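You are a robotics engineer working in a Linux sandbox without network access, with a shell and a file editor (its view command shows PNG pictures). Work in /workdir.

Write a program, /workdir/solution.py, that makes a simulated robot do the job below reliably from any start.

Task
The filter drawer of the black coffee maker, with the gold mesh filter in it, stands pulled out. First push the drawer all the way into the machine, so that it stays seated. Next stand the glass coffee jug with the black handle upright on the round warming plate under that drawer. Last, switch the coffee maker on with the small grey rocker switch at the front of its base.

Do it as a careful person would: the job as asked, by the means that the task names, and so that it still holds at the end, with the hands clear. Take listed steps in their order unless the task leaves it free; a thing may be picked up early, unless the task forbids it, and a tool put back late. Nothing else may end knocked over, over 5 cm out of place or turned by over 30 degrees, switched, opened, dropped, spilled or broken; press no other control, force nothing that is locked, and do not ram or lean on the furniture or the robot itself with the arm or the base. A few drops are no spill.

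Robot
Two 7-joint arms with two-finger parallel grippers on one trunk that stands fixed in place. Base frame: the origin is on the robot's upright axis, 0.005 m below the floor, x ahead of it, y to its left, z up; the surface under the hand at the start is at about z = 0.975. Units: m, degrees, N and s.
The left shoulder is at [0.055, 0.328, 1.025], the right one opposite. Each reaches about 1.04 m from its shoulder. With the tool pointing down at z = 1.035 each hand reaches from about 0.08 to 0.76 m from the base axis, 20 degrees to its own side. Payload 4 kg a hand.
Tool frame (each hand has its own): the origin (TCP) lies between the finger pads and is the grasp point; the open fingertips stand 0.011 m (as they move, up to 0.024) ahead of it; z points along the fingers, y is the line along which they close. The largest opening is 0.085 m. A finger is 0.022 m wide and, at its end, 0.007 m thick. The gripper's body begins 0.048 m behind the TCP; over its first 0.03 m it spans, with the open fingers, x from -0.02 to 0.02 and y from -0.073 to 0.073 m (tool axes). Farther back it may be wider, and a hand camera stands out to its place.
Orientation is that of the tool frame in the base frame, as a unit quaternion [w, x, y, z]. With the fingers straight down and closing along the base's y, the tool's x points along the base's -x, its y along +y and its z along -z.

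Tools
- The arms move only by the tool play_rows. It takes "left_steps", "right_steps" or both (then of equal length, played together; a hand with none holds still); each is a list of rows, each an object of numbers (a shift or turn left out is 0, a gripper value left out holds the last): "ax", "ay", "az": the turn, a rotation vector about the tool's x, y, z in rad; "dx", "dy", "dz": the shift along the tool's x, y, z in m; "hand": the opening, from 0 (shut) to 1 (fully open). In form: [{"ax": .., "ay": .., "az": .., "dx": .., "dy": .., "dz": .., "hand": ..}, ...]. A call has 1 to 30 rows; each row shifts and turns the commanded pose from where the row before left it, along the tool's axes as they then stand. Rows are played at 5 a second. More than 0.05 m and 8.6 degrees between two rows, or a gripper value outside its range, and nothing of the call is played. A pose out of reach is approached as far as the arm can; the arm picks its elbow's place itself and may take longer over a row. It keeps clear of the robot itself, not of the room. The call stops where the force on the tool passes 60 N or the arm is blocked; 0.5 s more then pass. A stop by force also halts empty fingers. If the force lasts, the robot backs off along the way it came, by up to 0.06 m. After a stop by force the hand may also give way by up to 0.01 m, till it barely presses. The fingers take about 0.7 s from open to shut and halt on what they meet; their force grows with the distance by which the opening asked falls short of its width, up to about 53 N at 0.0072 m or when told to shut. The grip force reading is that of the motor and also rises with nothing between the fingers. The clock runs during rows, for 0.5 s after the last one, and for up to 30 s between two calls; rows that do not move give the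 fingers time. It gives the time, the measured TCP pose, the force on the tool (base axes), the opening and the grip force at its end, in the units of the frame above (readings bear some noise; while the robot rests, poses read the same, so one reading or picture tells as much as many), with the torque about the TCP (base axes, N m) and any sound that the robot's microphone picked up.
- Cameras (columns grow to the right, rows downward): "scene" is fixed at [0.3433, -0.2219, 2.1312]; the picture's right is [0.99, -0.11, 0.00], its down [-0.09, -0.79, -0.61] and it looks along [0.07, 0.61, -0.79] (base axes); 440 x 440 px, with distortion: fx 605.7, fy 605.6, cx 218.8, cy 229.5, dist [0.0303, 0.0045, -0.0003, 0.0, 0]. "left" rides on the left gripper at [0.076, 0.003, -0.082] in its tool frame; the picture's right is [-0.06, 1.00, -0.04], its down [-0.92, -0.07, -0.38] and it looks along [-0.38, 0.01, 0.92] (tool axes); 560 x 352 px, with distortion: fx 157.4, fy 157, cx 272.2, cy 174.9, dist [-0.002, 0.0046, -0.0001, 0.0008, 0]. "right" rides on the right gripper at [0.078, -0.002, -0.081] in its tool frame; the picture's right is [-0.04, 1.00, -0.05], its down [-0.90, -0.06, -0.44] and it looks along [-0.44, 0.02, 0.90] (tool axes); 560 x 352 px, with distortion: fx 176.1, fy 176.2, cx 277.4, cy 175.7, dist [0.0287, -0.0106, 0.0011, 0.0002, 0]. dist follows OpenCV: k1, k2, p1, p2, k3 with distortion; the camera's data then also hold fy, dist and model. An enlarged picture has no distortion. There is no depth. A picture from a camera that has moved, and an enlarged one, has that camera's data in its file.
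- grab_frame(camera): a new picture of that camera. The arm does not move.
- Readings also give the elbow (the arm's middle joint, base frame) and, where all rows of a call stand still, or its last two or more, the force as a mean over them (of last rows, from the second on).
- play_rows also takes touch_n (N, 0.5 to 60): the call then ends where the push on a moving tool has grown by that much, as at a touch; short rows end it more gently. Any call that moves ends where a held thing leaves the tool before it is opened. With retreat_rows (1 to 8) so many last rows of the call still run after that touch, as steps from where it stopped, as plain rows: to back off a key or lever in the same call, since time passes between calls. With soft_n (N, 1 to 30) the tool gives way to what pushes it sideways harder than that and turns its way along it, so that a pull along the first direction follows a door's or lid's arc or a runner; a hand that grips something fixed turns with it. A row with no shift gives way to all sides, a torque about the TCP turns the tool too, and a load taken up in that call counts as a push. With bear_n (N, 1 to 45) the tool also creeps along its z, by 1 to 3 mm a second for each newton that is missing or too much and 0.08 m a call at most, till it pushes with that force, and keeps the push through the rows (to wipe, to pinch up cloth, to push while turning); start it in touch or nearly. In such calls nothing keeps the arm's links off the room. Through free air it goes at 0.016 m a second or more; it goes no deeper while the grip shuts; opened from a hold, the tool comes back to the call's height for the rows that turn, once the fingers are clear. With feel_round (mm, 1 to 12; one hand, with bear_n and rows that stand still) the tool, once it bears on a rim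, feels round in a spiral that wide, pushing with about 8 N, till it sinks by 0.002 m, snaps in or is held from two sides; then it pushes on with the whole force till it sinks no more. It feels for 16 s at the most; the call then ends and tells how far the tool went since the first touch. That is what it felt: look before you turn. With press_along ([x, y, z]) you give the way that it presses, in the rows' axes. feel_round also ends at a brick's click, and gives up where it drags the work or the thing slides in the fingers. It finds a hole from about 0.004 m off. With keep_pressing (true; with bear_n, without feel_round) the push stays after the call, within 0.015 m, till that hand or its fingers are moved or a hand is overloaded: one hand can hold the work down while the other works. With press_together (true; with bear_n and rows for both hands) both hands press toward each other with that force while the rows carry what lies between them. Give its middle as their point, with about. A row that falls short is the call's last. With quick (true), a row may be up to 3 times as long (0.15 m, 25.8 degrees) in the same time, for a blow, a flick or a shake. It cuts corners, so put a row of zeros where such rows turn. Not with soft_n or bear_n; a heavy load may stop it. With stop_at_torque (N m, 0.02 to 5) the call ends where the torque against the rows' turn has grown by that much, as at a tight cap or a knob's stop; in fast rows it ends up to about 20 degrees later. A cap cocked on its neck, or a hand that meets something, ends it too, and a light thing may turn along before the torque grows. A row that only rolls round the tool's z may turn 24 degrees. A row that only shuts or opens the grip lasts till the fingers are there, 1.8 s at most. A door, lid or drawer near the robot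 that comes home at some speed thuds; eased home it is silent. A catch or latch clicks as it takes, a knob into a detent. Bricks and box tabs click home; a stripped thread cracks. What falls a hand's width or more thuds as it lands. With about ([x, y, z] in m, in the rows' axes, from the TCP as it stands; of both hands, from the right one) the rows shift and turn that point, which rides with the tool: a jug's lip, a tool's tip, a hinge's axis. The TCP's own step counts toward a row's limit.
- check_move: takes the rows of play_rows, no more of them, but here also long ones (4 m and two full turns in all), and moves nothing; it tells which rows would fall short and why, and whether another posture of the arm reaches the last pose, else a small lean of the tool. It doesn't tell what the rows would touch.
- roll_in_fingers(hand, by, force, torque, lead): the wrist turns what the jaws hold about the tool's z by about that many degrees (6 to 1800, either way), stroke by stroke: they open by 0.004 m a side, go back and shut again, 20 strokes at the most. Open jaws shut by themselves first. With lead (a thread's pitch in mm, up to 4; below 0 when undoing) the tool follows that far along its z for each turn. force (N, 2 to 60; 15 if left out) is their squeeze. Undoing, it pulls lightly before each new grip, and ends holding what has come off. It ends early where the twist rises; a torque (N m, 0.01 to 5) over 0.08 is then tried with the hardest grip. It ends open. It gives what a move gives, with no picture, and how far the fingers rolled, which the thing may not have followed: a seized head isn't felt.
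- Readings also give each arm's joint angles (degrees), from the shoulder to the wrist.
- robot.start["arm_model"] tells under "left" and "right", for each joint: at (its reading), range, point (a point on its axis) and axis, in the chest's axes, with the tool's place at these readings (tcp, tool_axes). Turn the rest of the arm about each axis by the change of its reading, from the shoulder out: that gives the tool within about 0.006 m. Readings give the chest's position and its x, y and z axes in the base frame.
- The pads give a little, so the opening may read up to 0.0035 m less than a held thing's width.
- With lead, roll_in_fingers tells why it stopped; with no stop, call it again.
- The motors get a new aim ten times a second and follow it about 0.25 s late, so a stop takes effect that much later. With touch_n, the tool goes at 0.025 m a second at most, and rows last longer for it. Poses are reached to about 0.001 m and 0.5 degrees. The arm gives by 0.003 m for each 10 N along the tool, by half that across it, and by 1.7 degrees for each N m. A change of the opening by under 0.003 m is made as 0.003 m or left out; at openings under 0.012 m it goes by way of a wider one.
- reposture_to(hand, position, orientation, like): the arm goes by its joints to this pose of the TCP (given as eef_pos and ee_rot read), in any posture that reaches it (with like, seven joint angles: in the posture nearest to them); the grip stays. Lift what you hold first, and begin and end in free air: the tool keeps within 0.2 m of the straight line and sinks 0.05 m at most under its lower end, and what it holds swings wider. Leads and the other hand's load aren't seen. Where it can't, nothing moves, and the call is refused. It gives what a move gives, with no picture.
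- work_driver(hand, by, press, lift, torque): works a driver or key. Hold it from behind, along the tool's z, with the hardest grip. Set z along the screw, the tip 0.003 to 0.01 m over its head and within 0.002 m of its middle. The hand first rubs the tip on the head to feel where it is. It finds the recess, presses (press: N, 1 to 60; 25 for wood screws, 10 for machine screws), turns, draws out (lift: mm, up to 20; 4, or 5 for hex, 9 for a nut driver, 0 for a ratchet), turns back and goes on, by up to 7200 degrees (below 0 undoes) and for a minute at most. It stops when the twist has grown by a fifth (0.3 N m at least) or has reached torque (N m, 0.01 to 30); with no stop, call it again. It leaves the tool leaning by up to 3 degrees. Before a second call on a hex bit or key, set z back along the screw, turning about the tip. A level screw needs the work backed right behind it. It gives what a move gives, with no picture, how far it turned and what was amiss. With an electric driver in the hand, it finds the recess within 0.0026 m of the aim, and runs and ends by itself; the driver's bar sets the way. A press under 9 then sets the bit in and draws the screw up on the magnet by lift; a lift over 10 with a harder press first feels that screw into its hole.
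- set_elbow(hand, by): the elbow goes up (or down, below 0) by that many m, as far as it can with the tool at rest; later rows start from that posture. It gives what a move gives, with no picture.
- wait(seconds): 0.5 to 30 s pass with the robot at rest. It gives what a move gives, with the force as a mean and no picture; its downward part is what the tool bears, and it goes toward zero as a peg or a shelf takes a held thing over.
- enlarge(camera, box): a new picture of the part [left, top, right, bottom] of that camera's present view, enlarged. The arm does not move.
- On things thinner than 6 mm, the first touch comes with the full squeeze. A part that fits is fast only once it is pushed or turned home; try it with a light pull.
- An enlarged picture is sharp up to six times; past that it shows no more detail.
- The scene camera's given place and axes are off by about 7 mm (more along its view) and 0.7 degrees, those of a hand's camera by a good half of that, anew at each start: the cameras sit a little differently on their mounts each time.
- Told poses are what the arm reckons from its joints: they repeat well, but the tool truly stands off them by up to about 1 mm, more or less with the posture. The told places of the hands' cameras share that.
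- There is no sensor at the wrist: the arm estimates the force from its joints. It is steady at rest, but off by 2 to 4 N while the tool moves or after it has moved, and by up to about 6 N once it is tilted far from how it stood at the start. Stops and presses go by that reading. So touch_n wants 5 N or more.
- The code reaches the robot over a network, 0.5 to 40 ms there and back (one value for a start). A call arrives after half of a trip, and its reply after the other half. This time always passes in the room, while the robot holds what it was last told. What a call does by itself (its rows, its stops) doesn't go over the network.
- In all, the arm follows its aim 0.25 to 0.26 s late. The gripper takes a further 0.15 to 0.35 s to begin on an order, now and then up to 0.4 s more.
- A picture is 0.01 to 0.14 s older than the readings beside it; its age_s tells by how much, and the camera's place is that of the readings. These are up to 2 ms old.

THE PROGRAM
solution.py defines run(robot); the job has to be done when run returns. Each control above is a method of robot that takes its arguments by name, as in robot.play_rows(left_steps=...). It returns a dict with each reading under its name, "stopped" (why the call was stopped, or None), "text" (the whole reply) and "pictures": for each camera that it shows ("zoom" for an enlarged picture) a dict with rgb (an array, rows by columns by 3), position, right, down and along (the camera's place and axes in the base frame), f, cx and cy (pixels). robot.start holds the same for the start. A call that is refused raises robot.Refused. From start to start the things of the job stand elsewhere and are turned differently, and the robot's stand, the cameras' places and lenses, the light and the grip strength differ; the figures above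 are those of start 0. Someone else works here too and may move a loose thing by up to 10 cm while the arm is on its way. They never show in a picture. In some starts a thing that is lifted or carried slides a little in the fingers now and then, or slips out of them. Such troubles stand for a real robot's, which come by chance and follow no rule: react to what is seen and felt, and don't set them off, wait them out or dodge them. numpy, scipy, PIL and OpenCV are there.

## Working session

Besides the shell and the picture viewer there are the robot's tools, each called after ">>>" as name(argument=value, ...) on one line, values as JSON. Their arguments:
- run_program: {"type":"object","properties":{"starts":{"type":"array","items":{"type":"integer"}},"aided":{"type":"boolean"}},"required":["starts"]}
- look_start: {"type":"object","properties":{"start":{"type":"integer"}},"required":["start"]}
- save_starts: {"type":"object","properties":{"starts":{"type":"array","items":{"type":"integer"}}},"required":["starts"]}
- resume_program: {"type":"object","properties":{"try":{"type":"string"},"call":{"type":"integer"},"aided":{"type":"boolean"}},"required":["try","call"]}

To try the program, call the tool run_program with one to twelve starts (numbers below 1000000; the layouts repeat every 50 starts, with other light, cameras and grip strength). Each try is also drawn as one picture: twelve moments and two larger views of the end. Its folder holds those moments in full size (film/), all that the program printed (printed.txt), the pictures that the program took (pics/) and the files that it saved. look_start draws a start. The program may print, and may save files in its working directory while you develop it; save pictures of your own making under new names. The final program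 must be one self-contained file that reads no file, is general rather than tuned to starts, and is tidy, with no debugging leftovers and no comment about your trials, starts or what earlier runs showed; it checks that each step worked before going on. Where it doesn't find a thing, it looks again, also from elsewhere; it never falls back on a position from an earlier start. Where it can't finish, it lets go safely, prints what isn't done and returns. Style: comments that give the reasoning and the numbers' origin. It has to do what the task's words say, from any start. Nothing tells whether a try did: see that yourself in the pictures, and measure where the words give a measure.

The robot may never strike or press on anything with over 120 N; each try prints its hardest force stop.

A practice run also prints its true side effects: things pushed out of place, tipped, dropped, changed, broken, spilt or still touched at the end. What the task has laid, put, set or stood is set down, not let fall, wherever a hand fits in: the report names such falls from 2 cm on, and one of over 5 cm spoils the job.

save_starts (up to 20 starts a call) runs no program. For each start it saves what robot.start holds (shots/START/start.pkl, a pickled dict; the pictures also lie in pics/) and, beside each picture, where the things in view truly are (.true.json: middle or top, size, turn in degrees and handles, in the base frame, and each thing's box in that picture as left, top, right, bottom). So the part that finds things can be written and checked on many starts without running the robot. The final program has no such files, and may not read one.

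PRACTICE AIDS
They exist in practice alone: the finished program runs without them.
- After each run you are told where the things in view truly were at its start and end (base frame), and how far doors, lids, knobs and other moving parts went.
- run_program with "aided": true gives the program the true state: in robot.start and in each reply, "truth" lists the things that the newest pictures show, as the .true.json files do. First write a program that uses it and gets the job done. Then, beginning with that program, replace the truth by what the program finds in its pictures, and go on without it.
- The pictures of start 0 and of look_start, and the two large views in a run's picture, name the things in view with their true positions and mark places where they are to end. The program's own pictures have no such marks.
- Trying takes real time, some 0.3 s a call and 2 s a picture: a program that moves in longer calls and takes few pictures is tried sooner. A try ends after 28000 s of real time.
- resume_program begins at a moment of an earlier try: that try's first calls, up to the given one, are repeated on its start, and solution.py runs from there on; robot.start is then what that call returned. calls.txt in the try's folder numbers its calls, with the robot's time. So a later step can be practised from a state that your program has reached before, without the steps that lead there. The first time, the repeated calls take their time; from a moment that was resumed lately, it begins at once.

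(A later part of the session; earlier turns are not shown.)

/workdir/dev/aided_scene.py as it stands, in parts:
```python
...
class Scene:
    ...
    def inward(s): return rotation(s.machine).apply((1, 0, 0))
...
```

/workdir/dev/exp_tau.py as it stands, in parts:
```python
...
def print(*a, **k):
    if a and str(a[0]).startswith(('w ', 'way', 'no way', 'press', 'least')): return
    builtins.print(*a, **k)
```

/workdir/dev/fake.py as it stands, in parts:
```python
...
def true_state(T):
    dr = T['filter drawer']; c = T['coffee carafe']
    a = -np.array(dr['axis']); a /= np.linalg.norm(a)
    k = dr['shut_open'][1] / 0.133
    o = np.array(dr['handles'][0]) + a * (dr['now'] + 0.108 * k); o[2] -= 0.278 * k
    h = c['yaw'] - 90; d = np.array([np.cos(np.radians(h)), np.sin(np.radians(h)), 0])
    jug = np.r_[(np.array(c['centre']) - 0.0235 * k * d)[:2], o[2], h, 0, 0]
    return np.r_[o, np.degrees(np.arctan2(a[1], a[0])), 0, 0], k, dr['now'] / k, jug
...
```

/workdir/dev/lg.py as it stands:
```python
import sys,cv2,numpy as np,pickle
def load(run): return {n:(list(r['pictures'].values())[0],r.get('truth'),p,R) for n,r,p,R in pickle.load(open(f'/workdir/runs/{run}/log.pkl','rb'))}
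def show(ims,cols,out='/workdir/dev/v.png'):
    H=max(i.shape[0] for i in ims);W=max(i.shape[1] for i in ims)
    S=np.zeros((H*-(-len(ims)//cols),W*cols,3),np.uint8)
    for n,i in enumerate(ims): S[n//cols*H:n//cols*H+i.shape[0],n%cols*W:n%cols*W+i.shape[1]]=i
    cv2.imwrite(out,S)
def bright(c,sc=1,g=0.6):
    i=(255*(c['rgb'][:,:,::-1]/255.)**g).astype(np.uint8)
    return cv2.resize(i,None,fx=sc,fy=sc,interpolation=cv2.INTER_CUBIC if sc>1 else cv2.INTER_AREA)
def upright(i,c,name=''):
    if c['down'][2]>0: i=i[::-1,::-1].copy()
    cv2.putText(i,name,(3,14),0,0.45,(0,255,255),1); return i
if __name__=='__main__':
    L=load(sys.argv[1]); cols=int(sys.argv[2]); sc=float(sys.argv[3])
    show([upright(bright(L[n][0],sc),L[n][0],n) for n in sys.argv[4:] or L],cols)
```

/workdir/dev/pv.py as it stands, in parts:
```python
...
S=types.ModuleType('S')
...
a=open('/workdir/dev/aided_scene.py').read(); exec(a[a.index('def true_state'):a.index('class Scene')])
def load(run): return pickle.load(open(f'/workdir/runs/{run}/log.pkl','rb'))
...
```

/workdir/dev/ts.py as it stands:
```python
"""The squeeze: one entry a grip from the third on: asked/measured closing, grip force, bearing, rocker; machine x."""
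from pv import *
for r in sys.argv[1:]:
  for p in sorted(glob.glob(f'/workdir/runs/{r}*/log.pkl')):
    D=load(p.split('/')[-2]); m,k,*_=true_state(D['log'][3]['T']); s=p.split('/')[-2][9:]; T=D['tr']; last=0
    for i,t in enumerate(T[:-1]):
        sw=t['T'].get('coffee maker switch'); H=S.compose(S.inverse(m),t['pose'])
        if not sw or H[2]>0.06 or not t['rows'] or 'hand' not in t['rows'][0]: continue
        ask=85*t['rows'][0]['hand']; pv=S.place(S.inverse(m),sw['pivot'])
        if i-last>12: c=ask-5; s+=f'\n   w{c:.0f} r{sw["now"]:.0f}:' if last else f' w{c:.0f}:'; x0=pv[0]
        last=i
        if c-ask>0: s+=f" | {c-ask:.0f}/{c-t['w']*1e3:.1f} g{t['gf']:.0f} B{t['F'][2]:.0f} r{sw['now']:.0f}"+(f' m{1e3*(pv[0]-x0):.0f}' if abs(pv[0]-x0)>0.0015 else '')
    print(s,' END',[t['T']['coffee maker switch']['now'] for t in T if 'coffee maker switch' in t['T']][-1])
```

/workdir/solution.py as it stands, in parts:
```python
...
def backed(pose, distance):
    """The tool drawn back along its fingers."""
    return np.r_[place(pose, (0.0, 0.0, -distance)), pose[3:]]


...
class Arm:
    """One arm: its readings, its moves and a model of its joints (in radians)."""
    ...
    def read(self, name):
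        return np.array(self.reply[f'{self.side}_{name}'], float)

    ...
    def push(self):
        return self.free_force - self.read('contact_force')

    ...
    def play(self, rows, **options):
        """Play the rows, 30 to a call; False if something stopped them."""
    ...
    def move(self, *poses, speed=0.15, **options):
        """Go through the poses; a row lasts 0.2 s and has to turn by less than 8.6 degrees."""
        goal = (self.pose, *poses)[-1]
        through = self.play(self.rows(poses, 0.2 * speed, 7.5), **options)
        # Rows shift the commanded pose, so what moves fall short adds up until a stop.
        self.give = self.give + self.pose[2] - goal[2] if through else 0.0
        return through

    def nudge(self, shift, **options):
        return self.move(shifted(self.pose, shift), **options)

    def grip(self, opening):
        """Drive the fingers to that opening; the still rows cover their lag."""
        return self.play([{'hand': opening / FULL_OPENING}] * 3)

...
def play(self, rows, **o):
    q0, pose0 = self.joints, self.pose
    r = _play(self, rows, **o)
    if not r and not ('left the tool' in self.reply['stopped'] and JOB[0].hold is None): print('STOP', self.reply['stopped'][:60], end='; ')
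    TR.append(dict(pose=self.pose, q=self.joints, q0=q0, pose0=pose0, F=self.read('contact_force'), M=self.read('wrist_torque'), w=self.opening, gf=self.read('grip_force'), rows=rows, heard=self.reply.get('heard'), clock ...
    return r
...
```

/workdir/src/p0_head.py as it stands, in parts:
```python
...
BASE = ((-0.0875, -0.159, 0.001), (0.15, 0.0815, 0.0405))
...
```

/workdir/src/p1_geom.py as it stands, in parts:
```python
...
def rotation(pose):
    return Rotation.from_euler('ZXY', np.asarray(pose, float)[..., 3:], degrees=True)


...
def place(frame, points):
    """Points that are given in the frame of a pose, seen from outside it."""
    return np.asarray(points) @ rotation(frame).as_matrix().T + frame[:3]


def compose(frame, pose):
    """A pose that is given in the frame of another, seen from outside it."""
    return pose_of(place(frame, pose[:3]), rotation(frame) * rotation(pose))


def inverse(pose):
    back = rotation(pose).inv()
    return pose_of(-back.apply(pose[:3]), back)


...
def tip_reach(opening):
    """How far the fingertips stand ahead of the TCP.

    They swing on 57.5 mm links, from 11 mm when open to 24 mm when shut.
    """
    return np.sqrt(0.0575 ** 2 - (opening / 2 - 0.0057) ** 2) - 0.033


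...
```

View /workdir/runs/046_start65/film.png

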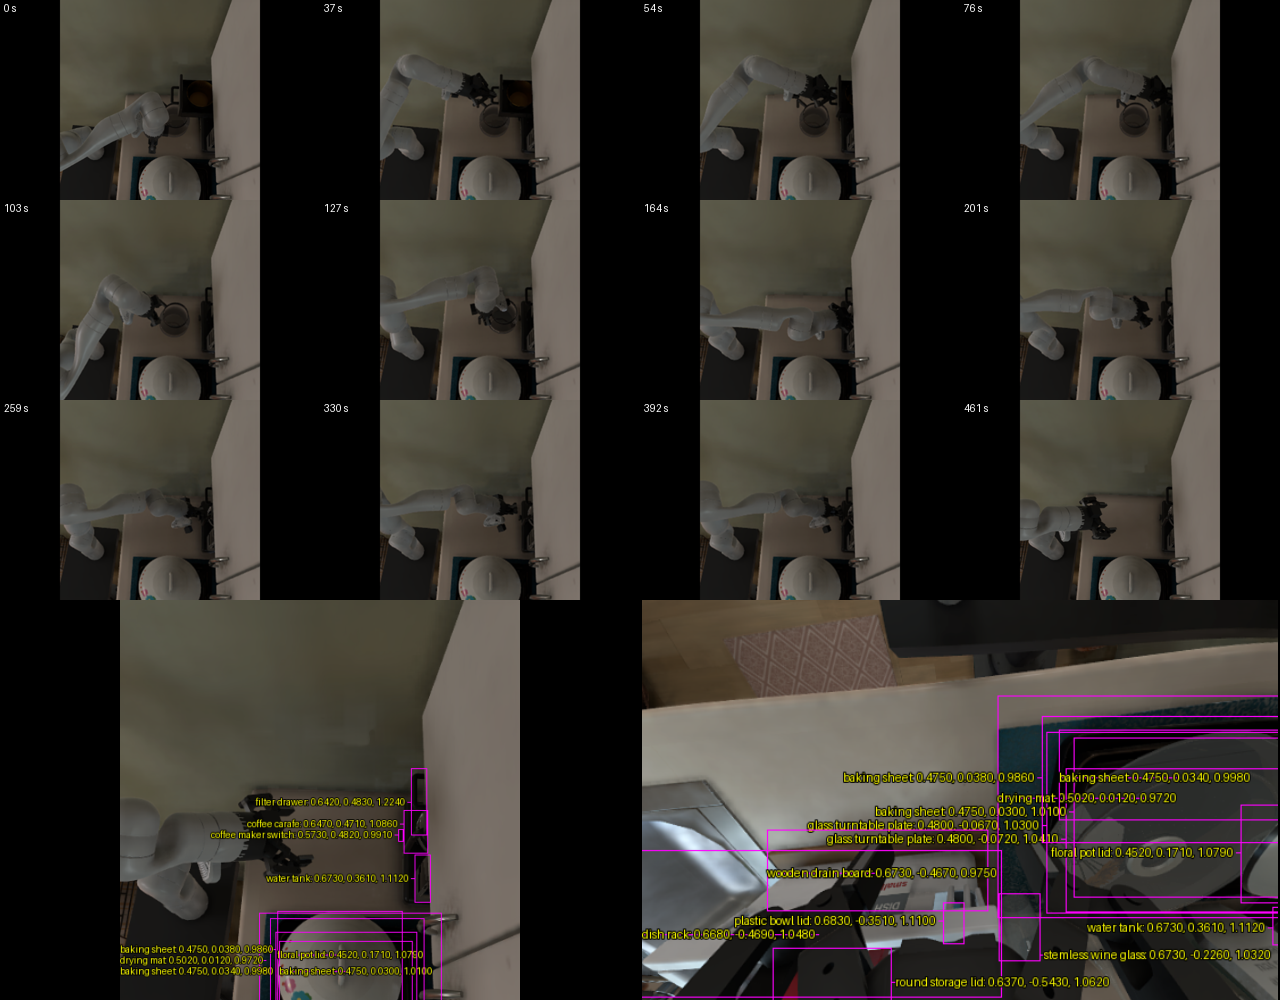

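```bash
cd /workdir/dev && cat pv.py | head -40; cat > ts2.py <<'EOF'
"""Every call near the rocker: fingertip corners in the machine's frame (mm), forces, rocker."""
from pv import *
for r in sys.argv[1:]:
  for p in sorted(glob.glob(f'/workdir/runs/{r}*/log.pkl')):
    D=load(p.split('/')[-2]); m,k,*_=true_state(D['log'][3]['T']); T=D['tr']
    print(p,k)
    for i,t in enumerate(T):
        sw=t['T'].get('coffee maker switch'); H=S.compose(S.inverse(m),t['pose'])
        if H[2]>0.07 or not t['rows']: continue
        if sw: pv=S.place(S.inverse(m),sw['pivot']); ro=sw['now']
        off=pv-k*np.array(S.ROCKER_PIVOT); w=t['w']; tip=S.tip_reach(w)
        c=[S.place(H,[(x,s*w/2,tip) for x in (-.011,.011)])-off for s in (-1,1)]
        c.sort(key=lambda a:a[:,2].mean()); lo=c[0][c[0][:,0].argmax()]; up=c[1][c[1][:,2].argmin()]
        F=S.rotation(m).inv().apply(t['F'])
        print(i,'grip %.0f'%(85*t['rows'][0]['hand']) if 'hand' in t['rows'][0] else 'move   ','w%.1f g%.0f'%(w*1e3,t['gf']),'lo',(lo-k*np.array(S.ROCKER_PIVOT))*1e3,'up',(up-k*np.array((S.BASE[0][0],0,S.BASE[1][2])))*1e3,'F',F.round(),'r%.0f'%ro if sw else '', 'off',off[:2]*1e3)
EOF
python3 ts2.py 046_start65
```

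```text
"""Perception bench on logged pictures."""
import sys,pickle,types,glob,cv2,numpy as np,warnings,time
sys.path.insert(0,'/workdir/dev')
from lg import show,bright,upright
from types import SimpleNamespace as NS
np.set_printoptions(precision=2,suppress=True,linewidth=200)
S=types.ModuleType('S')
for f in ('p0_head','p1_geom','p2_arm','p3_sight'): exec(compile(open(f'/workdir/src/{f}.py').read(),f'/workdir/src/{f}.py','exec'),S.__dict__)
a=open('/workdir/dev/aided_scene.py').read(); exec(a[a.index('def true_state'):a.index('class Scene')])
def load(run): return pickle.load(open(f'/workdir/runs/{run}/log.pkl','rb'))
def picture(D,l):
    arm=NS(lens=D['start']['pictures'][l['side']],side=l['side'],pose=l['pose'],opening=l['opening'],robot=NS(enlarge=lambda **k:{'pictures':{'zoom':l['pic']}}))
    return S.Picture(arm)
def set_truth(E,l,sd=0.0):
    m,k,d,j,r=true_state(l['T']); E.assume('machine',S.shifted(m,(0,0,-S.COUNTER_HEIGHT*k)),np.array((1,1,1,200,0,0))*sd); E.assume('scale',k,2*sd); E.assume('drawer',d,0); E.assume('rocker',r,0)
    E.assume('jug',S.shifted(j,(0,0,-m[2])),np.array((1,1,0,600,0,0))*sd)
def overlay(E,P,parts,sc=2,name='',marks=None,g=0.55):
    M=E.marks(P,parts) if marks is None else marks; im=bright(P.data,sc,g)
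    if marks is None or 'pads' not in parts:
        nan=cv2.resize(np.isnan(M.level).astype(np.uint8),im.shape[1::-1],interpolation=0); cv2.drawContours(im,cv2.findContours(nan,cv2.RETR_LIST,1)[0],-1,(255,120,0),1)
    for i,(p,s) in enumerate(zip(P.pixels(P.data,M.points),M.shades)):
        c={-1:(0,255,0),0:(0,255,255),1:(255,0,255)}[s]
        if hasattr(M,'met') and M.met[i]<0.5: c=(0,0,255)
        cv2.circle(im,tuple(int(v) for v in ((p+0.5)*sc-0.5)*16),14,c,-1,cv2.LINE_AA,4)
    return upright(im,P.data,name)
RUNS=[r.split('/')[-2] for r in sorted(glob.glob('/workdir/runs/*/log.pkl')) if r.split('/')[-2][:3] in ('011','012','016','017','018','021','022')]
def calibrated(D):
    E=S.Estimate()
    for l in [l for l in D['log'] if l['name']=='pads' and l['opening']>0.08][:3]: E.fit(picture(D,l),['pads'])
    return E
def truth_sheet(items,cols=2,sc=1.4,parts=('machine','drawer','rocker','jug')):
    ims=[]
    for r,name,n in items:
        D=load(r); E=calibrated(D); l=[l for l in D['log'] if l['name']==name][n]; set_truth(E,l); ims.append(overlay(E,picture(D,l),parts,sc,f'{r} {name}'))
    show(ims,cols)
def ba_sheet(items,cols=2,sc=1.4):
    import ba; ba.build(); mounts=pickle.load(open('/workdir/dev/mounts.pkl','rb')); ims=[]
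    for r,name,n in items:
        D=load(r); E=S.Estimate(); E.values[:12]=mounts[r.split('_')[1]]; l=[l for l in D['log'] if l['name']==name][n]; set_truth(E,l); ims.append(overlay(E,picture(D,l),ba.parts_of(l),sc,f'{r} {name}'))
    show(ims,cols)
/workdir/runs/046_start65/log.pkl 0.9957446808510638
107 move    w31.9 g0 lo [-15.67  -0.36   4.27] up [3.52 1.15 4.73] F [-1. -1.  0.] r-12 off [2.73 1.85]
108 move    w31.9 g0 lo [-16.84  -1.7    4.37] up [ 2.35 -0.2   4.83] F [-0. -1. -0.] r-12 off [2.73 1.85]
109 move    w32.5 g0 lo [-17.08  -1.77  -0.35] up [ 2.57 -0.22  0.5 ] F [-1. -1.  1.] r-12 off [2.73 1.85]
110 move    w32.5 g1 lo [-16.92  -1.75  -0.73] up [ 2.56 -0.22  0.35] F [-3. -1.  7.] r-12 off [2.73 1.85]
111 move    w32.9 g3 lo [-17.16  -1.95  -1.21] up [ 2.54 -0.42  0.25] F [-4. -1.  9.] r-12 off [2.73 1.85]
112 move    w32.9 g3 lo [-17.12  -1.98  -1.3 ] up [ 2.54 -0.48  0.21] F [-5. -1. 11.] r-12 off [2.73 1.85]
113 grip 29 w30.4 g4 lo [-14.89  -1.84   0.08] up [ 2.68 -0.34  0.2 ] F [-6. -3. 13.] r-12 off [2.73 1.85]
114 move    w30.4 g2 lo [-14.83  -1.89   0.29] up [ 2.77 -0.34  0.37] F [-7. -2. 12.] r-12 off [2.73 1.85]
115 grip 26 w27.3 g3 lo [-12.48  -1.49   2.08] up [ 2.62 -0.11  0.33] F [-5. -2. 13.] r-12 off [2.73 1.85]
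116 move    w26.7 g3 lo [-12.22  -1.48   2.33] up [ 2.41 -0.09  0.21] F [-6. -2. 13.] r-12 off [2.73 1.85]
117 grip 23 w23.6 g3 lo [-9.56 -1.17  4.46] up [ 2.66 -0.05  0.4 ] F [-5. -2. 15.] r-12 off [2.73 1.85]
118 move    w23.6 g3 lo [-9.69 -1.13  4.52] up [ 2.59 -0.05  0.38] F [-5. -2. 13.] r-12 off [2.73 1.85]
119 grip 20 w18.0 g1 lo [-5.69 -1.35  7.92] up [ 2.01 -0.37  0.56] F [-3. -1.  3.] r5 off [2.73 1.85]
120 move    w21.7 g0 lo [-11.31  -2.34  12.87] up [-0.68 -1.16  7.76] F [ 0. -0. -0.] r5 off [2.73 1.85]
121 move    w21.7 g0 lo [-17.82  -3.91  19.96] up [-7.19 -2.76 14.84] F [ 1. -1. -1.] r5 off [2.73 1.85]
128 move    w32.9 g0 lo [-16.49  -0.16   4.22] up [3.52 1.03 5.29] F [-0. -0.  0.] r5 off [2.73 1.85]
129 move    w32.9 g0 lo [-15.91  -0.18   4.21] up [4.1  0.96 5.27] F [ 0.  0. -0.] r5 off [2.73 1.85]
130 move    w32.9 g0 lo [-15.92  -0.38  -0.69] up [4.09 0.76 0.37] F [ 1. -1.  1.] r5 off [2.73 1.85]
131 move    w33.2 g2 lo [-15.59  -0.33  -1.04] up [4.36 1.04 0.59] F [-1. -0.  7.] r5 off [2.73 1.85]
132 move    w33.2 g2 lo [-15.57  -0.27  -1.34] up [4.3  1.03 0.4 ] F [-2. -1. 10.] r5 off [2.73 1.85]
133 move    w33.2 g2 lo [-15.51  -0.32  -1.42] up [4.32 1.04 0.37] F [-3. -2. 11.] r5 off [2.73 1.85]
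134 grip 29 w30.1 g4 lo [-12.91  -0.32   0.19] up [4.34 0.96 0.24] F [-3. -2. 13.] r5 off [2.73 1.85]
135 move    w30.1 g3 lo [-13.01  -0.22   0.38] up [4.31 1.03 0.35] F [-5. -2. 12.] r5 off [2.73 1.85]
136 grip 26 w26.7 g3 lo [-10.16  -0.2    2.28] up [4.39 1.04 0.27] F [-3. -1. 12.] r5 off [2.73 1.85]
137 move    w26.4 g3 lo [-10.03  -0.19   2.54] up [4.34 1.01 0.28] F [-5. -2. 12.] r5 off [2.73 1.85]
138 grip 23 w24.5 g3 lo [-8.16 -0.05  3.8 ] up [4.68 0.96 0.42] F [-5. -2. 12.] r5 off [2.73 1.85]
139 move    w23.9 g3 lo [-7.81 -0.04  4.06] up [4.56 0.98 0.31] F [-6. -2. 13.] r5 off [2.73 1.85]
140 grip 20 w21.1 g4 lo [-5.71  0.11  5.61] up [4.49 1.   0.08] F [-4. -1. 13.] r6 off [2.73 1.85]
141 move    w21.1 g4 lo [-5.68  0.1   5.59] up [4.56 1.03 0.01] F [-6. -2. 12.] r6 off [2.73 1.85]
142 grip 17 w18.9 g17 lo [-4.72  0.2   7.29] up [3.76 1.   0.4 ] F [-6. -2. 14.] r12 off [2.73 1.85]
143 move    w17.7 g0 lo [-3.96  0.35 11.71] up [3.5  1.11 4.17] F [-1. -1.  0.] r-5 off [2.73 1.85]
144 move    w17.7 g0 lo [-10.72  -0.51  18.31] up [-3.25  0.27 10.77] F [ 1.  0. -2.] r-5 off [2.73 1.85]
151 move    w31.9 g0 lo [-16.42  -0.48   3.79] up [2.81 1.09 4.2 ] F [-1.  1. -0.] r-5 off [2.73 1.85]
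152 move    w31.9 g0 lo [-16.03  -0.66   4.65] up [3.   0.77 5.34] F [-0.  0. -1.] r-5 off [2.73 1.85]
153 move    w31.9 g0 lo [-15.61  -0.38   0.35] up [3.41 1.05 1.04] F [-0. -1. -1.] r-5 off [2.73 1.85]
154 move    w32.5 g2 lo [-15.84  -0.48  -0.88] up [3.56 0.92 0.33] F [-3. -1.  4.] r-5 off [2.73 1.85]
155 move    w32.5 g2 lo [-15.69  -0.53  -1.24] up [3.55 0.96 0.16] F [-5. -2.  8.] r-5 off [2.73 1.85]
156 move    w32.9 g3 lo [-15.89  -0.43  -1.43] up [3.61 1.06 0.29] F [-5. -2. 10.] r-5 off [2.73 1.85]
157 grip 29 w30.4 g3 lo [-13.92  -0.43  -0.2 ] up [3.5  0.89 0.12] F [-3. -2. 10.] r-5 off [2.73 1.85]
158 move    w30.4 g3 lo [-14.05  -0.18  -0.2 ] up [3.4  1.2  0.09] F [-6. -2. 10.] r-5 off [2.73 1.85]
159 grip 26 w27.3 g3 lo [-11.43  -0.18   1.94] up [3.56 1.11 0.34] F [-5. -2. 10.] r-5 off [2.73 1.85]
160 move    w26.7 g2 lo [-11.21  -0.21   2.28] up [3.39 1.04 0.21] F [-6. -2.  9.] r-5 off [2.73 1.85]
161 grip 23 w23.6 g4 lo [-8.64 -0.16  3.92] up [3.44 0.94 0.05] F [-4. -2. 10.] r-5 off [2.73 1.85]
162 move    w23.6 g2 lo [-8.57 -0.2   4.12] up [3.52 0.91 0.23] F [-6. -2. 10.] r-5 off [2.73 1.85]
163 grip 20 w19.2 g6 lo [-5.34  0.28  6.88] up [3.31 1.16 0.26] F [-2. -2. 13.] r12 off [2.73 1.85]
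164 move    w19.2 g6 lo [-5.34  0.19  6.97] up [3.35 1.07 0.3 ] F [-5. -2. 13.] r12 off [2.73 1.85]
165 grip 17 w10.9 g0 lo [-0.79  1.12 13.37] up [1.31 1.66 1.67] F [ 1. -1. -0.] r11 off [3.73 1.8 ]
166 move    w17.7 g0 lo [-1.15  0.85 13.42] up [6.31 1.73 5.89] F [ 0. -1.  1.] r8 off [3.73 1.8 ]
167 move    w17.7 g0 lo [-1.23  1.12 12.27] up [6.18 2.   4.79] F [-2. -2.  5.] r8 off [3.73 1.8 ]
168 move    w18.0 g0 lo [-0.86  1.09  8.98] up [6.79 1.98 1.69] F [-2. -1.  4.] r8 off [3.73 1.8 ]
169 move    w18.3 g1 lo [-0.86  0.92  8.23] up [6.97 1.82 1.2 ] F [-3. -2.  7.] r8 off [3.73 1.8 ]
170 move    w18.3 g1 lo [-0.87  0.92  8.03] up [6.87 1.86 1.09] F [-4. -2. 10.] r8 off [3.73 1.8 ]
171 grip 14 w12.7 g0 lo [ 2.05  0.67 11.33] up [5.44 1.34 0.88] F [ 0. -1.  1.] r8 off [3.73 1.8 ]
172 move    w12.7 g0 lo [-2.56  0.29 16.69] up [0.86 0.94 6.21] F [-1. -1.  0.] r8 off [3.73 1.8 ]
173 move    w12.7 g0 lo [-8.72 -1.76 23.9 ] up [-5.32 -1.1  13.44] F [-1. -2.  0.] r8 off [3.73 1.8 ]
180 move    w31.9 g0 lo [-16.13  -0.75   3.96] up [3.   0.56 4.52] F [-1.  0.  2.] r8 off [3.73 1.8 ]
181 move    w31.9 g0 lo [-16.24  -0.85   4.36] up [2.9  0.46 4.92] F [-1.  0.  2.] r8 off [3.73 1.8 ]
182 move    w31.9 g0 lo [-16.12   0.07  -0.25] up [3.02 1.29 0.31] F [0. 1. 2.] r8 off [3.73 1.8 ]
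183 move    w32.5 g2 lo [-16.07  -0.01  -0.85] up [3.35 1.32 0.33] F [-3.  0.  7.] r8 off [3.73 1.8 ]
184 move    w32.5 g2 lo [-15.92  -0.09  -1.14] up [3.39 1.18 0.19] F [-5.  0. 11.] r8 off [3.73 1.8 ]
185 move    w32.9 g3 lo [-15.97  -0.12  -1.31] up [3.58 1.25 0.35] F [-5.  1. 12.] r8 off [3.73 1.8 ]
186 move    w32.9 g3 lo [-15.99  -0.11  -1.41] up [3.5  1.25 0.33] F [-6. -0. 14.] r8 off [3.73 1.8 ]
187 grip 29 w30.4 g4 lo [-14.1   -0.     0.09] up [3.44 1.27 0.26] F [-5.  1. 14.] r8 off [3.73 1.8 ]
188 move    w30.4 g3 lo [-14.21   0.02   0.19] up [3.4  1.29 0.29] F [-6. -0. 13.] r8 off [3.73 1.8 ]
189 grip 26 w27.3 g4 lo [-11.67  -0.92   1.8 ] up [3.46 0.08 0.04] F [-4. -0. 13.] r8 off [3.78 2.8 ]
190 move    w27.3 g4 lo [-11.59  -0.97   1.91] up [3.56 0.08 0.13] F [-6. -0. 13.] r8 off [3.78 2.8 ]
191 grip 23 w24.5 g4 lo [-9.22 -0.72  3.75] up [3.68 0.21 0.3 ] F [-3.  0. 14.] r8 off [3.78 2.8 ]
192 move    w23.9 g4 lo [-8.93 -0.71  4.09] up [3.53 0.2  0.23] F [-5.  0. 13.] r8 off [3.78 2.8 ]
193 grip 20 w20.8 g4 lo [-6.49 -0.61  5.89] up [3.41 0.24 0.27] F [-4.  0. 14.] r8 off [3.78 2.8 ]
194 move    w20.8 g3 lo [-6.43 -0.65  5.99] up [3.49 0.21 0.35] F [-6.  0. 13.] r8 off [3.78 2.8 ]
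195 grip 17 w18.0 g18 lo [-4.43 -0.41  7.82] up [3.32 0.39 0.39] F [-5.  1. 15.] r12 off [3.78 2.8 ]
196 move    w17.7 g0 lo [-2.51 -0.16 11.77] up [4.66 0.5  4.61] F [ 1. -1. -0.] r7 off [4.78 2.75]
197 move    w18.0 g0 lo [-4.64  0.23  7.87] up [2.77 0.85 0.9 ] F [-2. -2.  4.] r7 off [4.78 2.75]
198 move    w15.2 g0 lo [-2.25  0.31  9.44] up [2.89 0.85 0.82] F [-3. -1. 10.] r6 off [4.78 2.75]
199 move    w16.1 g1 lo [-1.69  0.7   8.94] up [4.05 1.25 0.98] F [-3. -2. 11.] r4 off [4.78 2.75]
200 move    w16.4 g2 lo [-1.81  0.73  8.68] up [4.12 1.29 0.97] F [-2. -2. 13.] r4 off [4.78 2.75]
201 grip 14 w12.7 g0 lo [ 0.54  0.85 10.84] up [3.63 1.3  0.76] F [-2. -1.  0.] r-10 off [4.78 2.75]
202 move    w15.5 g0 lo [ 0.63  1.11 10.25] up [5.89 1.62 1.95] F [-3. -1.  2.] r-10 off [4.78 2.75]
203 move    w12.1 g0 lo [ 2.53  1.04 11.13] up [5.11 1.45 0.72] F [-4. -2.  7.] r-7 off [4.78 2.75]
204 move    w12.7 g5 lo [ 2.57  1.22 10.76] up [5.58 1.63 0.78] F [-5. -2. 12.] r-5 off [4.78 2.75]
205 move    w12.4 g2 lo [ 2.84  1.22 10.9 ] up [5.61 1.62 0.74] F [-6. -3. 13.] r-5 off [4.78 2.75]
206 grip 11 w12.4 g1 lo [ 2.84  1.22 10.9 ] up [5.61 1.62 0.74] F [-6. -2. 13.] r-5 off [4.78 2.75]
207 move    w9.6 g2 lo [-0.03  0.73 12.47] up [0.71 1.09 0.37] F [ 1. -1.  4.] r-12 off [4.78 2.75]
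208 move    w11.2 g0 lo [-8.9  -0.53 14.52] up [-6.93 -0.15  3.45] F [-1. -0. -0.] r-12 off [4.78 2.75]
215 move    w31.9 g0 lo [-16.21   0.38   3.24] up [2.99 1.53 3.72] F [-0.  0. -2.] r-12 off [4.78 2.75]
216 move    w31.9 g0 lo [-16.39  -1.1    5.51] up [ 2.79 -0.01  6.03] F [-1.  1. -2.] r-12 off [4.78 2.75]
217 move    w31.9 g0 lo [-15.88  -0.77   0.92] up [3.31 0.37 1.42] F [-1.  0. -2.] r-12 off [4.78 2.75]
218 move    w32.5 g2 lo [-15.93  -0.97  -0.7 ] up [3.58 0.13 0.37] F [-2. -0.  5.] r-12 off [4.78 2.75]
219 move    w32.9 g2 lo [-16.11  -0.99  -1.07] up [3.6  0.2  0.41] F [-3. -0.  7.] r-12 off [4.78 2.75]
220 move    w32.9 g3 lo [-16.11  -0.99  -1.17] up [3.6  0.2  0.31] F [-3. -1.  9.] r-12 off [4.78 2.75]
221 grip 29 w30.4 g2 lo [-14.13  -1.09   0.24] up [3.51 0.22 0.28] F [-3. -1. 10.] r-12 off [4.78 2.75]
222 move    w30.4 g2 lo [-13.92  -0.9    0.44] up [3.72 0.41 0.48] F [-4. -2. 10.] r-12 off [4.78 2.75]
223 grip 26 w27.3 g3 lo [-11.49  -0.54   1.97] up [3.65 0.49 0.2 ] F [-3. -1. 11.] r-12 off [4.78 2.75]
224 move    w27.3 g2 lo [-11.43  -0.6    2.08] up [3.74 0.48 0.27] F [-4. -1. 11.] r-12 off [4.78 2.75]
225 grip 23 w23.9 g3 lo [-8.75 -0.68  3.98] up [3.65 0.23 0.19] F [-2. -1. 11.] r-12 off [4.78 2.75]
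226 move    w23.6 g3 lo [-8.6  -0.66  4.26] up [3.61 0.27 0.23] F [-4. -2. 11.] r-12 off [4.78 2.75]
227 grip 20 w19.5 g5 lo [-5.61 -0.36  7.24] up [3.33 0.32 0.75] F [-4. -2. 12.] r6 off [4.78 2.75]
228 move    w19.2 g5 lo [-5.55 -0.33  7.3 ] up [3.22 0.34 0.53] F [-7. -3. 10.] r6 off [4.78 2.75]
229 grip 17 w17.0 g0 lo [-3.03 -0.02 11.67] up [3.92 0.58 3.67] F [ 1. -1.  1.] r5 off [5.78 2.7 ]
230 move    w17.0 g0 lo [-2.43 -0.05 12.57] up [4.52 0.55 4.57] F [ 1. -0.  1.] r5 off [5.78 2.7 ]
231 move    w17.7 g0 lo [-3.51  0.08 10.87] up [3.99 0.7  3.3 ] F [-3. -1.  5.] r5 off [5.78 2.7 ]
232 move    w17.7 g0 lo [-3.19  0.03  8.43] up [4.26 0.68 0.92] F [-4. -1.  6.] r5 off [5.78 2.7 ]
233 move    w18.0 g0 lo [-3.24  0.03  8.26] up [4.41 0.66 0.98] F [-4. -1.  8.] r5 off [5.78 2.7 ]
234 grip 14 w12.4 g2 lo [ 1.11 -0.2  11.18] up [4.3  0.2  0.52] F [ 0. -1.  8.] r4 off [5.83 3.7 ]
235 move    w15.5 g1 lo [ 0.14 -0.47  9.6 ] up [5.84 0.12 0.75] F [-3. -1.  6.] r4 off [5.83 3.7 ]
236 move    w15.2 g0 lo [ 0.76 -0.42  9.74] up [6.18 0.14 0.76] F [-2. -1.  8.] r4 off [5.83 3.7 ]
237 move    w15.2 g1 lo [ 0.76 -0.42  9.64] up [6.18 0.14 0.66] F [-3. -1.  9.] r4 off [5.83 3.7 ]
238 grip 11 w9.9 g6 lo [ 3.38 -0.2  12.59] up [4.62 0.13 0.36] F [-3. -1. 11.] r4 off [5.83 3.7 ]
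239 move    w9.9 g5 lo [ 3.26 -0.19 12.52] up [4.54 0.16 0.25] F [-7. -1. 10.] r4 off [5.83 3.7 ]
240 grip 8 w9.3 g19 lo [ 3.44 -0.2  12.92] up [4.25 0.13 0.26] F [-7. -1. 11.] r4 off [5.83 3.7 ]
241 move    w8.1 g1 lo [ 2.02 -0.86 13.88] up [ 1.93 -0.59  0.44] F [1. 0. 5.] r-0 off [5.83 3.7 ]
242 move    w8.1 g0 lo [-5.   -1.62 19.94] up [-5.08 -1.36  6.48] F [0. 0. 0.] r-0 off [5.83 3.7 ]
```

```bash
cd /workdir/dev && cat > ts3.py <<'EOF'
"""The end of each squeeze: forces before the retreat, height of the lower tip, rocker before and after."""
from pv import *
for r in sys.argv[1:]:
  for p in sorted(glob.glob(f'/workdir/runs/{r}*/log.pkl')):
    D=load(p.split('/')[-2]); T=D['tr']
    if len(D['log'])<4: continue
    try: m,k,*_=true_state(D['log'][3]['T'])
    except KeyError: continue
    near=[i for i,t in enumerate(T) if t['rows'] and 'hand' in t['rows'][0] and S.compose(S.inverse(m),t['pose'])[2]<0.06 and 'coffee maker switch' in t['T']]
    ends=[i for i,j in zip(near,near[1:]+[9999]) if j-i>12]; begs=[j for i,j in zip([-99]+near,near) if j-i>12]
    for b,i in zip(begs,ends):
        t=T[i]; sw=t['T']['coffee maker switch']; H=S.compose(S.inverse(m),t['pose']); pv=S.place(S.inverse(m),sw['pivot']); w=t['w']; tip=S.tip_reach(w)
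        c=[S.place(H,[(x,s*w/2,tip) for x in (-.011,.011)])-pv for s in (-1,1)]; c.sort(key=lambda a:a[:,2].mean()); lo=c[0][c[0][:,0].argmax()]
        F=S.rotation(m).inv().apply(t['F']); after=[u['T']['coffee maker switch']['now'] for u in T[i:i+14] if 'coffee maker switch' in u['T']][-1]
        print(p.split('/')[-2].replace('start',''),'k%.2f'%k,'in%.0f B%.0f g%.0f z%.1f'%(-F[0],F[2],t['gf'],lo[2]*1e3/k),'r%.0f>%.0f>%.0f'%(T[b]['T']['coffee maker switch']['now'],sw['now'],after),'WIPE' if after<sw['now']-1.5 else '')
EOF
python3 ts3.py 03[6-9] 04
```

```text
036_11 k0.99 in5 B15 g16 z6.6 r-12>12>12 
036_12 k0.89 in11 B18 g18 z7.1 r-12>12>12 
036_13 k1.01 in2 B-2 g0 z6.6 r-12>-5>-5 
036_13 k1.01 in5 B-2 g4 z10.1 r-5>5>5 
036_13 k1.01 in6 B1 g6 z8.5 r5>12>12 
036_27 k0.91 in-0 B-1 g11 z7.6 r-12>2>2 
036_27 k0.91 in-0 B4 g0 z10.6 r2>12>12 
036_7 k0.89 in3 B13 g7 z8.3 r-12>12>12 
037_14 k0.88 in-2 B1 g0 z13.2 r-12>12>12 
037_15 k1.00 in5 B15 g5 z8.0 r-12>9>9 
037_16 k0.89 in2 B1 g0 z7.0 r-12>12>12 
037_17 k0.89 in1 B5 g0 z5.3 r-12>12>12 
037_18 k1.01 in0 B0 g0 z8.2 r-12>12>12 
037_19 k0.87 in-0 B2 g0 z13.2 r-12>-0>-0 
037_19 k0.87 in0 B3 g0 z12.4 r-0>11>11 
037_20 k0.90 in0 B0 g0 z7.3 r-12>12>12 
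037_21 k0.92 in6 B14 g7 z8.1 r-12>4>5 
037_21 k0.92 in6 B12 g18 z8.2 r5>12>12 
038_22 k0.92 in1 B1 g1 z7.1 r-12>1>1 
038_22 k0.92 in-0 B2 g0 z11.9 r1>12>12 
038_23 k0.90 in-1 B0 g0 z7.0 r-12>12>12 
038_24 k0.89 in9 B21 g22 z8.1 r-12>12>12 
038_25 k0.99 in2 B2 g3 z8.5 r-12>12>12 
038_26 k0.87 in2 B4 g4 z9.1 r-12>9>9 
038_26 k0.87 in5 B12 g2 z10.0 r9>12>12 
038_28 k0.90 in5 B14 g4 z9.1 r-12>12>12 
038_29 k0.91 in7 B17 g7 z7.4 r-12>12>12 
038_30 k0.91 in0 B3 g1 z8.6 r-12>12>12 
039_28 k0.90 in1 B2 g3 z9.4 r-11>12>12 
039_31 k1.01 in3 B2 g1 z6.4 r-12>9>9 
039_31 k1.01 in2 B17 g8 z9.0 r9>12>12 
039_32 k0.90 in1 B0 g0 z6.3 r-12>5>5 
039_32 k0.90 in-1 B1 g1 z7.2 r5>12>12 
039_33 k0.88 in7 B11 g13 z8.8 r-12>12>12 
039_34 k0.90 in6 B14 g16 z6.9 r-12>1>1 
039_34 k0.90 in6 B15 g18 z8.1 r1>12>12 
039_35 k0.91 in2 B-0 g0 z4.8 r-12>12>12 
039_36 k0.92 in-3 B3 g0 z12.1 r-12>10>10 
039_37 k1.00 in5 B14 g4 z9.3 r-12>12>12 
040_15 k1.00 in2 B1 g1 z8.5 r-12>12>12 
040_2 k0.99 in-7 B8 g12 z7.8 r-12>4>4 
040_2 k0.99 in4 B12 g28 z8.3 r4>12>11 
040_28 k0.90 in1 B1 g5 z8.8 r-12>12>12 
040_32 k0.90 in1 B2 g1 z7.8 r-12>12>12 
040_34 k0.90 in7 B14 g16 z9.1 r-12>3>3 
040_34 k0.90 in8 B14 g20 z10.0 r3>12>12 
040_36 k0.92 in5 B15 g15 z8.1 r-12>12>12 
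040_38 k0.99 in1 B1 g1 z7.7 r-12>12>12 
040_39 k0.92 in4 B4 g8 z12.2 r-12>12>12 
041_50 k1.00 in4 B15 g8 z7.4 r-12>6>6 
041_50 k1.00 in5 B15 g17 z7.8 r6>12>4 WIPE
041_50 k1.00 in6 B16 g16 z7.5 r4>12>12 
041_51 k0.89 in4 B17 g15 z7.6 r-12>12>12 
041_52 k0.99 in2 B1 g0 z8.4 r-12>-1>-1 
041_52 k0.99 in4 B0 g0 z10.7 r-1>11>11 
041_53 k0.91 in2 B12 g3 z9.3 r-12>12>12 
041_54 k1.02 in1 B1 g0 z8.3 r-12>9>9 
041_54 k1.02 in2 B16 g21 z8.4 r9>12>12 
042_137 k1.00 in-1 B-0 g0 z7.9 r-12>7>7 
042_137 k1.00 in2 B11 g8 z10.0 r7>12>12 
042_187 k1.00 in1 B13 g17 z9.6 r-12>12>-12 WIPE
042_187 k1.00 in-0 B2 g1 z8.3 r-12>12>12 
042_237 k1.00 in2 B9 g8 z10.3 r-12>12>12 
042_87 k1.00 in3 B0 g0 z10.0 r-12>11>11 
043_137 k1.00 in2 B4 g0 z8.8 r-12>12>12 
043_187 k1.00 in-1 B13 g5 z8.4 r-12>10>10 
043_27 k0.91 in5 B12 g16 z7.2 r-12>6>12 
043_55 k0.91 in3 B-1 g9 z9.9 r-12>12>12 
043_56 k0.88 in3 B15 g16 z7.9 r-12>12>12 
043_7 k0.89 in8 B16 g3 z8.2 r-12>3>4 
043_7 k0.89 in1 B0 g0 z14.5 r4>12>12 
044_57 k0.89 in4 B12 g4 z9.1 r-12>12>12 
044_58 k1.01 in1 B15 g8 z8.2 r-12>6>6 
044_58 k1.01 in5 B12 g18 z8.3 r6>12>12 
044_59 k0.99 in-1 B0 g0 z8.3 r-12>12>12 
044_60 k0.89 in5 B14 g19 z6.7 r-12>12>12 
044_61 k0.99 in3 B15 g14 z6.2 r-12>12>12 
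044_62 k0.89 in7 B17 g4 z7.5 r-12>11>11 
044_63 k1.01 in8 B16 g13 z7.5 r-12>12>12 
044_64 k0.88 in2 B1 g3 z9.0 r-12>9>9 
044_64 k0.88 in6 B10 g17 z8.1 r9>12>12 
046_65 k1.00 in3 B3 g1 z8.0 r-12>5>5 
046_65 k1.00 in6 B14 g17 z7.3 r5>12>-5 WIPE
046_65 k1.00 in-0 B1 g0 z11.4 r-5>8>8 
046_65 k1.00 in6 B13 g1 z10.9 r8>-5>-12 WIPE
046_65 k1.00 in7 B11 g19 z13.0 r-12>4>-0 WIPE
046_66 k0.89 in-2 B-2 g0 z8.5 r-12>12>12 
046_67 k0.89 in6 B12 g3 z8.5 r-12>12>12 
046_68 k1.01 in2 B13 g5 z7.8 r-12>0>0 
046_68 k1.01 in5 B13 g5 z8.8 r0>12>12 
046_69 k0.87 in1 B-1 g0 z8.7 r-12>12>12 
046_70 k0.90 in4 B15 g7 z9.0 r-12>12>12 
046_71 k0.92 in4 B10 g7 z8.1 r-12>12>12 
046_72 k0.92 in3 B12 g6 z7.8 r-12>12>12 
```

```bash
cd /workdir/dev && python3 ts.py 03[6-9] 04 | awk 'BEGIN{p=""} /^   /{if(p!="")print p; p=""; print; next} {p=$0}' | sed 's/| 1\/[^|]*//' | cut -c1-170; grep -n "" ../runs/046_start65/calls.txt | sed -n 186,200p | cut -c1-150
```

```text
13 w44: | 4/4.1 g0 B-2 r-5
   w44 r-5: | 4/2.3 g4 B1 r-4 | 7/10.3 g4 B-2 r5
   w44 r5: | 4/2.0 g6 B11 r5 | 7/9.1 g2 B-2 r8 | 10/7.8 g6 B1 r12  END 12.0
27 w25: | 4/1.1 g21 B14 r-11 | 7/5.1 g18 B18 r2 | 5/5.9 g11 B-1 r2
   w25 r2: | 4/3.4 g2 B14 r2 | 7/5.6 g15 B15 r11 | 10/9.8 g0 B4 r12 m2  END 11.9
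19 w24: | 4/3.6 g2 B14 r12 | 7/7.2 g0 B2 r-0
   w24 r-0: | 4/4.1 g0 B2 r12 m5 | 7/8.4 g5 B5 r12 m6 | 10/10.1 g0 B3 r11 m8  END 11.2
21 w26: | 4/4.9 g7 B14 r4
   w26 r5: | 4/3.1 g2 B12 r5 | 7/4.9 g18 B12 r12  END 12.0
22 w26: | 4/3.6 g1 B1 r1
   w26 r1: | 4/3.3 g3 B12 r1 | 7/11.0 g0 B2 r12  END 12.0
26 w24: | 4/6.2 g4 B4 r9 m2
   w24 r9: | 4/7.3 g0 B2 r12 | 7/6.5 g2 B12 r12 m2  END 11.9
31 w44: 
   w44 r9: | 4/3.3 g6 B16 r9 | 7/7.9 g8 B17 r12 m2  END 12.0
32 w25: 
   w25 r5: | 4/3.8 g1 B1 r12  END 12.0
34 w25: | 4/2.2 g17 B14 r-12 | 7/5.8 g16 B14 r1
   w25 r1: | 4/3.9 g3 B14 r1 | 7/4.6 g20 B13 r1 | 10/8.2 g18 B15 r12  END 12.0
2 w25: | 4/1.3 g18 B16 r-11 | 7/5.3 g13 B17 r4 | 5/5.3 g12 B8 r4
   w24 r4: | 4/3.3 g3 B12 r4 | 7/4.9 g16 B12 r7 | 10/6.1 g28 B12 r12  END 11.0
34 w25: | 4/1.9 g19 B13 r-8 | 7/5.9 g16 B14 r3
   w25 r3: | 4/4.0 g2 B14 r3 | 7/4.7 g17 B14 r3 | 10/7.8 g20 B14 r12  END 12.0
50 w24: | 4/5.0 g8 B15 r6
   w24 r6: | 4/3.3 g4 B12 r6 | 7/5.6 g17 B15 r12
   w24 r4: | 4/3.3 g3 B16 r4 | 7/5.4 g18 B16 r12 | 10/5.6 g16 B16 r12  END 12.0
52 w43: | 4/1.0 g17 B15 r-12 | 7/2.9 g27 B16 r-10 | 10/6.3 g25 B18 r-1 | 8/7.5 g0 B1 r-1
   w43 r-1: | 4/2.9 g5 B17 r-1 | 7/3.7 g22 B16 r-1 | 10/6.0 g31 B20 r5 | 13/8.2 g33 B19 r7 | 11/10.5 g0 B0 r11  END 11.2
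54 w25: | 4/5.7 g0 B1 r9
   w25 r9: | 4/3.7 g3 B15 r9 | 7/5.7 g21 B16 r12  END 12.0
137 w25: | 4/4.7 g0 B-0 r7
   w25 r7: | 4/3.6 g3 B12 r8 | 7/8.1 g8 B11 r12  END 12.0
187 w26: | 4/3.2 g4 B12 r-2 | 7/6.2 g17 B13 r12
   w26 r-12: | 4/4.1 g1 B2 r12  END 12.0
7 w25: | 4/4.9 g3 B16 r3
   w25 r4: | 4/3.7 g0 B1 r12 | 7/4.2 g22 B11 r12 | 10/5.8 g25 B18 r12 | 10/10.2 g0 B0 r12  END 12.0
58 w44: | 4/4.6 g8 B15 r6
   w44 r6: | 4/4.2 g10 B12 r12 | 7/4.6 g18 B12 r12  END 12.0
64 w25: | 4/6.1 g3 B1 r9
   w25 r9: | 4/3.5 g2 B11 r9 | 7/4.7 g17 B10 r12  END 12.0
65 w24: | 4/6.3 g1 B3 r5
   w24 r5: | 4/3.2 g4 B13 r6 | 7/5.4 g17 B14 r12
   w24 r-5: | 4/5.1 g6 B13 r12 | 7/13.4 g0 B-0 r11 | 10/11.6 g0 B2 r8
   w24 r8: | 4/3.5 g4 B14 r8 | 7/6.3 g18 B15 r12 | 10/11.6 g0 B0 r-10 | 13/11.9 g1 B13 r-5
   w24 r-12: | 4/4.8 g5 B12 r6 | 7/7.3 g0 B1 r5 | 10/11.9 g2 B8 r4 | 13/14.4 g6 B11 r4 | 16/15.0 g19 B11 r4  END -0.4
68 w25: | 4/4.6 g5 B13 r0
   w25 r0: | 4/3.1 g4 B13 r0 | 7/6.5 g5 B13 r12  END 11.8
186:186 264.1 s play_rows
187:187 264.8 s play_rows
188:188 266.3 s play_rows
189:189 268.1 s play_rows
190:190 268.8 s play_rows
191:191 269.7 s play_rows
192:192 271.5 s check_move
193:193 274.3 s play_rows
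194:194 276.2 s play_rows
195:195 276.2 s enlarge
196:196 276.6 s enlarge
197:197 278.7 s play_rows
198:198 296.7 s check_move
199:199 300.2 s play_rows
200:200 301.7 s play_rows
```

```bash
cd /workdir/dev && ls; cat > ts4.py <<'EOF'
"""Call numbers of the last grip of each squeeze that ends with a hard pinch."""
from pv import *
for r in sys.argv[1:]:
  for p in sorted(glob.glob(f'/workdir/runs/{r}*/log.pkl')):
    D=load(p.split('/')[-2]); T=D['tr']
    if len(D['log'])<4: continue
    m,k,*_=true_state(D['log'][3]['T'])
    calls=[l.split() for l in open(p.replace('log.pkl','calls.txt')) if l[0].isdigit()]
    near=[i for i,t in enumerate(T) if t['rows'] and 'hand' in t['rows'][0] and S.compose(S.inverse(m),t['pose'])[2]<0.06 and 'coffee maker switch' in t['T']]
    for i in [i for i,j in zip(near,near[1:]+[9999]) if j-i>12]:
        if T[i]['gf']>12: print(p.split('/')[-2],'yaw %.0f'%m[3],T[i]['clock'],[c for c in calls if abs(float(c[1])-T[i]['clock'])<0.3],T[i]['gf'],T[i]['T']['coffee maker switch']['now'])
EOF
python3 ts4.py 04; head -3 ../runs/046_start65/calls.txt
```

```text
aided_scene.py
ba.py
base0.py
dims.json
ed.py
exp_null.py
exp_tau.py
fake.py
fk.sh
fs.sh
fuzz.py
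gal.py
kin0.py
lag.py
lg.py
logger.py
lv.py
mg.py
mk.sh
mk_aided.sh
mounts.pkl
nm.py
null.py
null0.py
null1.py
ortho.py
ov.py
pv.py
replay.py
report.py
rk.py
rv.py
scan.py
sheet.py
sheet0.png
sheet1.png
sheetL0.png
slides.py
sq.py
src_bak_0714
src_bak_0856
src_bak_1120
src_bak_pretidy
src_bak_tidy1
t_fit.py
t_guess.py
t_held.py
t_jug.py
t_machine.py
t_rock.py
t_search.py
t_survey.py
t_switch.py
tab.py
td.py
tj.py
tk.py
tq.py
tr.py
ts.py
ts2.py
ts3.py
tune2.py
tune3.py
tune4.py
tune_rock.py
v.png
v1.png
why.py
why_log.py
x_again.py
x_release.py
x_views.py
040_start2 yaw -5 214.2 [['167', '214.2', 's', 'play_rows']] 12.4 4.3
040_start2 yaw -5 280.1 [['217', '280.1', 's', 'play_rows']] 27.6 12.0
040_start34 yaw 5 234.2 [['191', '234.2', 's', 'play_rows']] 15.6 3.3
040_start34 yaw 5 303.6 [['245', '303.6', 's', 'play_rows']] 20.3 12.0
040_start36 yaw -2 205.8 [['177', '205.8', 's', 'play_rows']] 15.1 12.0
041_start50 yaw -0 277.7 [['207', '277.7', 's', 'play_rows']] 17.3 12.0
041_start50 yaw -0 332.9 [['239', '332.9', 's', 'play_rows']] 16.3 12.0
041_start51 yaw 4 223.6 [['179', '223.6', 's', 'play_rows']] 14.8 12.0
041_start54 yaw -5 259.6 [['187', '259.6', 's', 'play_rows']] 20.8 12.0
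042_start187 yaw -39 290.1 [['227', '290.1', 's', 'play_rows']] 16.8 12.0
043_start27 yaw -5 220.4 [['174', '220.4', 's', 'play_rows']] 16.5 6.3
043_start56 yaw 5 219.0 [['178', '219.0', 's', 'play_rows']] 15.7 12.0
044_start58 yaw 1 244.3 [['204', '244.3', 's', 'play_rows']] 17.6 12.0
044_start60 yaw 2 202.1 [['167', '202.1', 's', 'play_rows']] 19.4 12.0
044_start61 yaw -2 285.4 [['226', '285.4', 's', 'play_rows']] 13.8 12.0
044_start63 yaw -2 252.4 [['190', '252.4', 's', 'play_rows']] 13.0 12.0
044_start64 yaw -6 260.8 [['196', '260.8', 's', 'play_rows']] 17.4 12.0
046_start65 yaw 3 266.3 [['188', '266.3', 's', 'play_rows']] 16.7 12.0
046_start65 yaw 3 446.3 [['301', '446.3', 's', 'play_rows']] 18.8 3.5
1 0.1 s check_move
2 3.4 s play_rows
3 3.4 s enlarge
```

```bash
cd /workdir && cp -r src dev/src_bak_tidy2 && cat > dev/x_retreat.py <<'EOF'

VARIANT = 1
def run(robot):
    arms = [Arm(robot, s) for s in ('left', 'right')]
    arm = min(arms, key=lambda a: a.opening)
    def sw(): return [t for t in arm.reply['truth'] if t['name'] == 'coffee maker switch'][0]
    ax = np.array(sw()['axis']); inward = np.cross(ax, (0, 0, 1)); inward *= np.sign(inward[0])
    def show():
        w = arm.opening; c = [place(arm.pose, [(x, s * w / 2, tip_reach(w)) for x in (-.011, .011)]) - sw()['pivot'] for s in (-1, 1)]
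        c.sort(key=lambda a: a[:, 2].mean()); lo = c[0][(c[0] @ inward).argmax()]
        print('w%.1f g%.0f lo %.1f,%.1f in%.0f B%.0f r%.0f m%.0f' % (w * 1e3, arm.read('grip_force'), lo @ inward * 1e3, lo[2] * 1e3, arm.push @ inward, -arm.push[2], sw()['now'], 1e3 * (np.array(sw()['pivot']) - p0) @ inward))
    p0 = np.array(sw()['pivot']); play = arm.play
    def shown(*a, **k): r = play(*a, **k); show(); return r
    arm.play = shown; show()
    if VARIANT == 1:
        for _ in range(10):
            if arm.push @ inward < -1: break
            arm.nudge(-0.001 * inward)
    if VARIANT == 2:
        arm.grip(arm.opening + 0.001)
    for _ in range(4): arm.move(backed(arm.pose, 0.002), speed=0.005)
    arm.move(backed(arm.pose, 0.01))
EOF
cat src/p[0-4]*.py dev/x_retreat.py > solution.py
```

```text
(no output)
```

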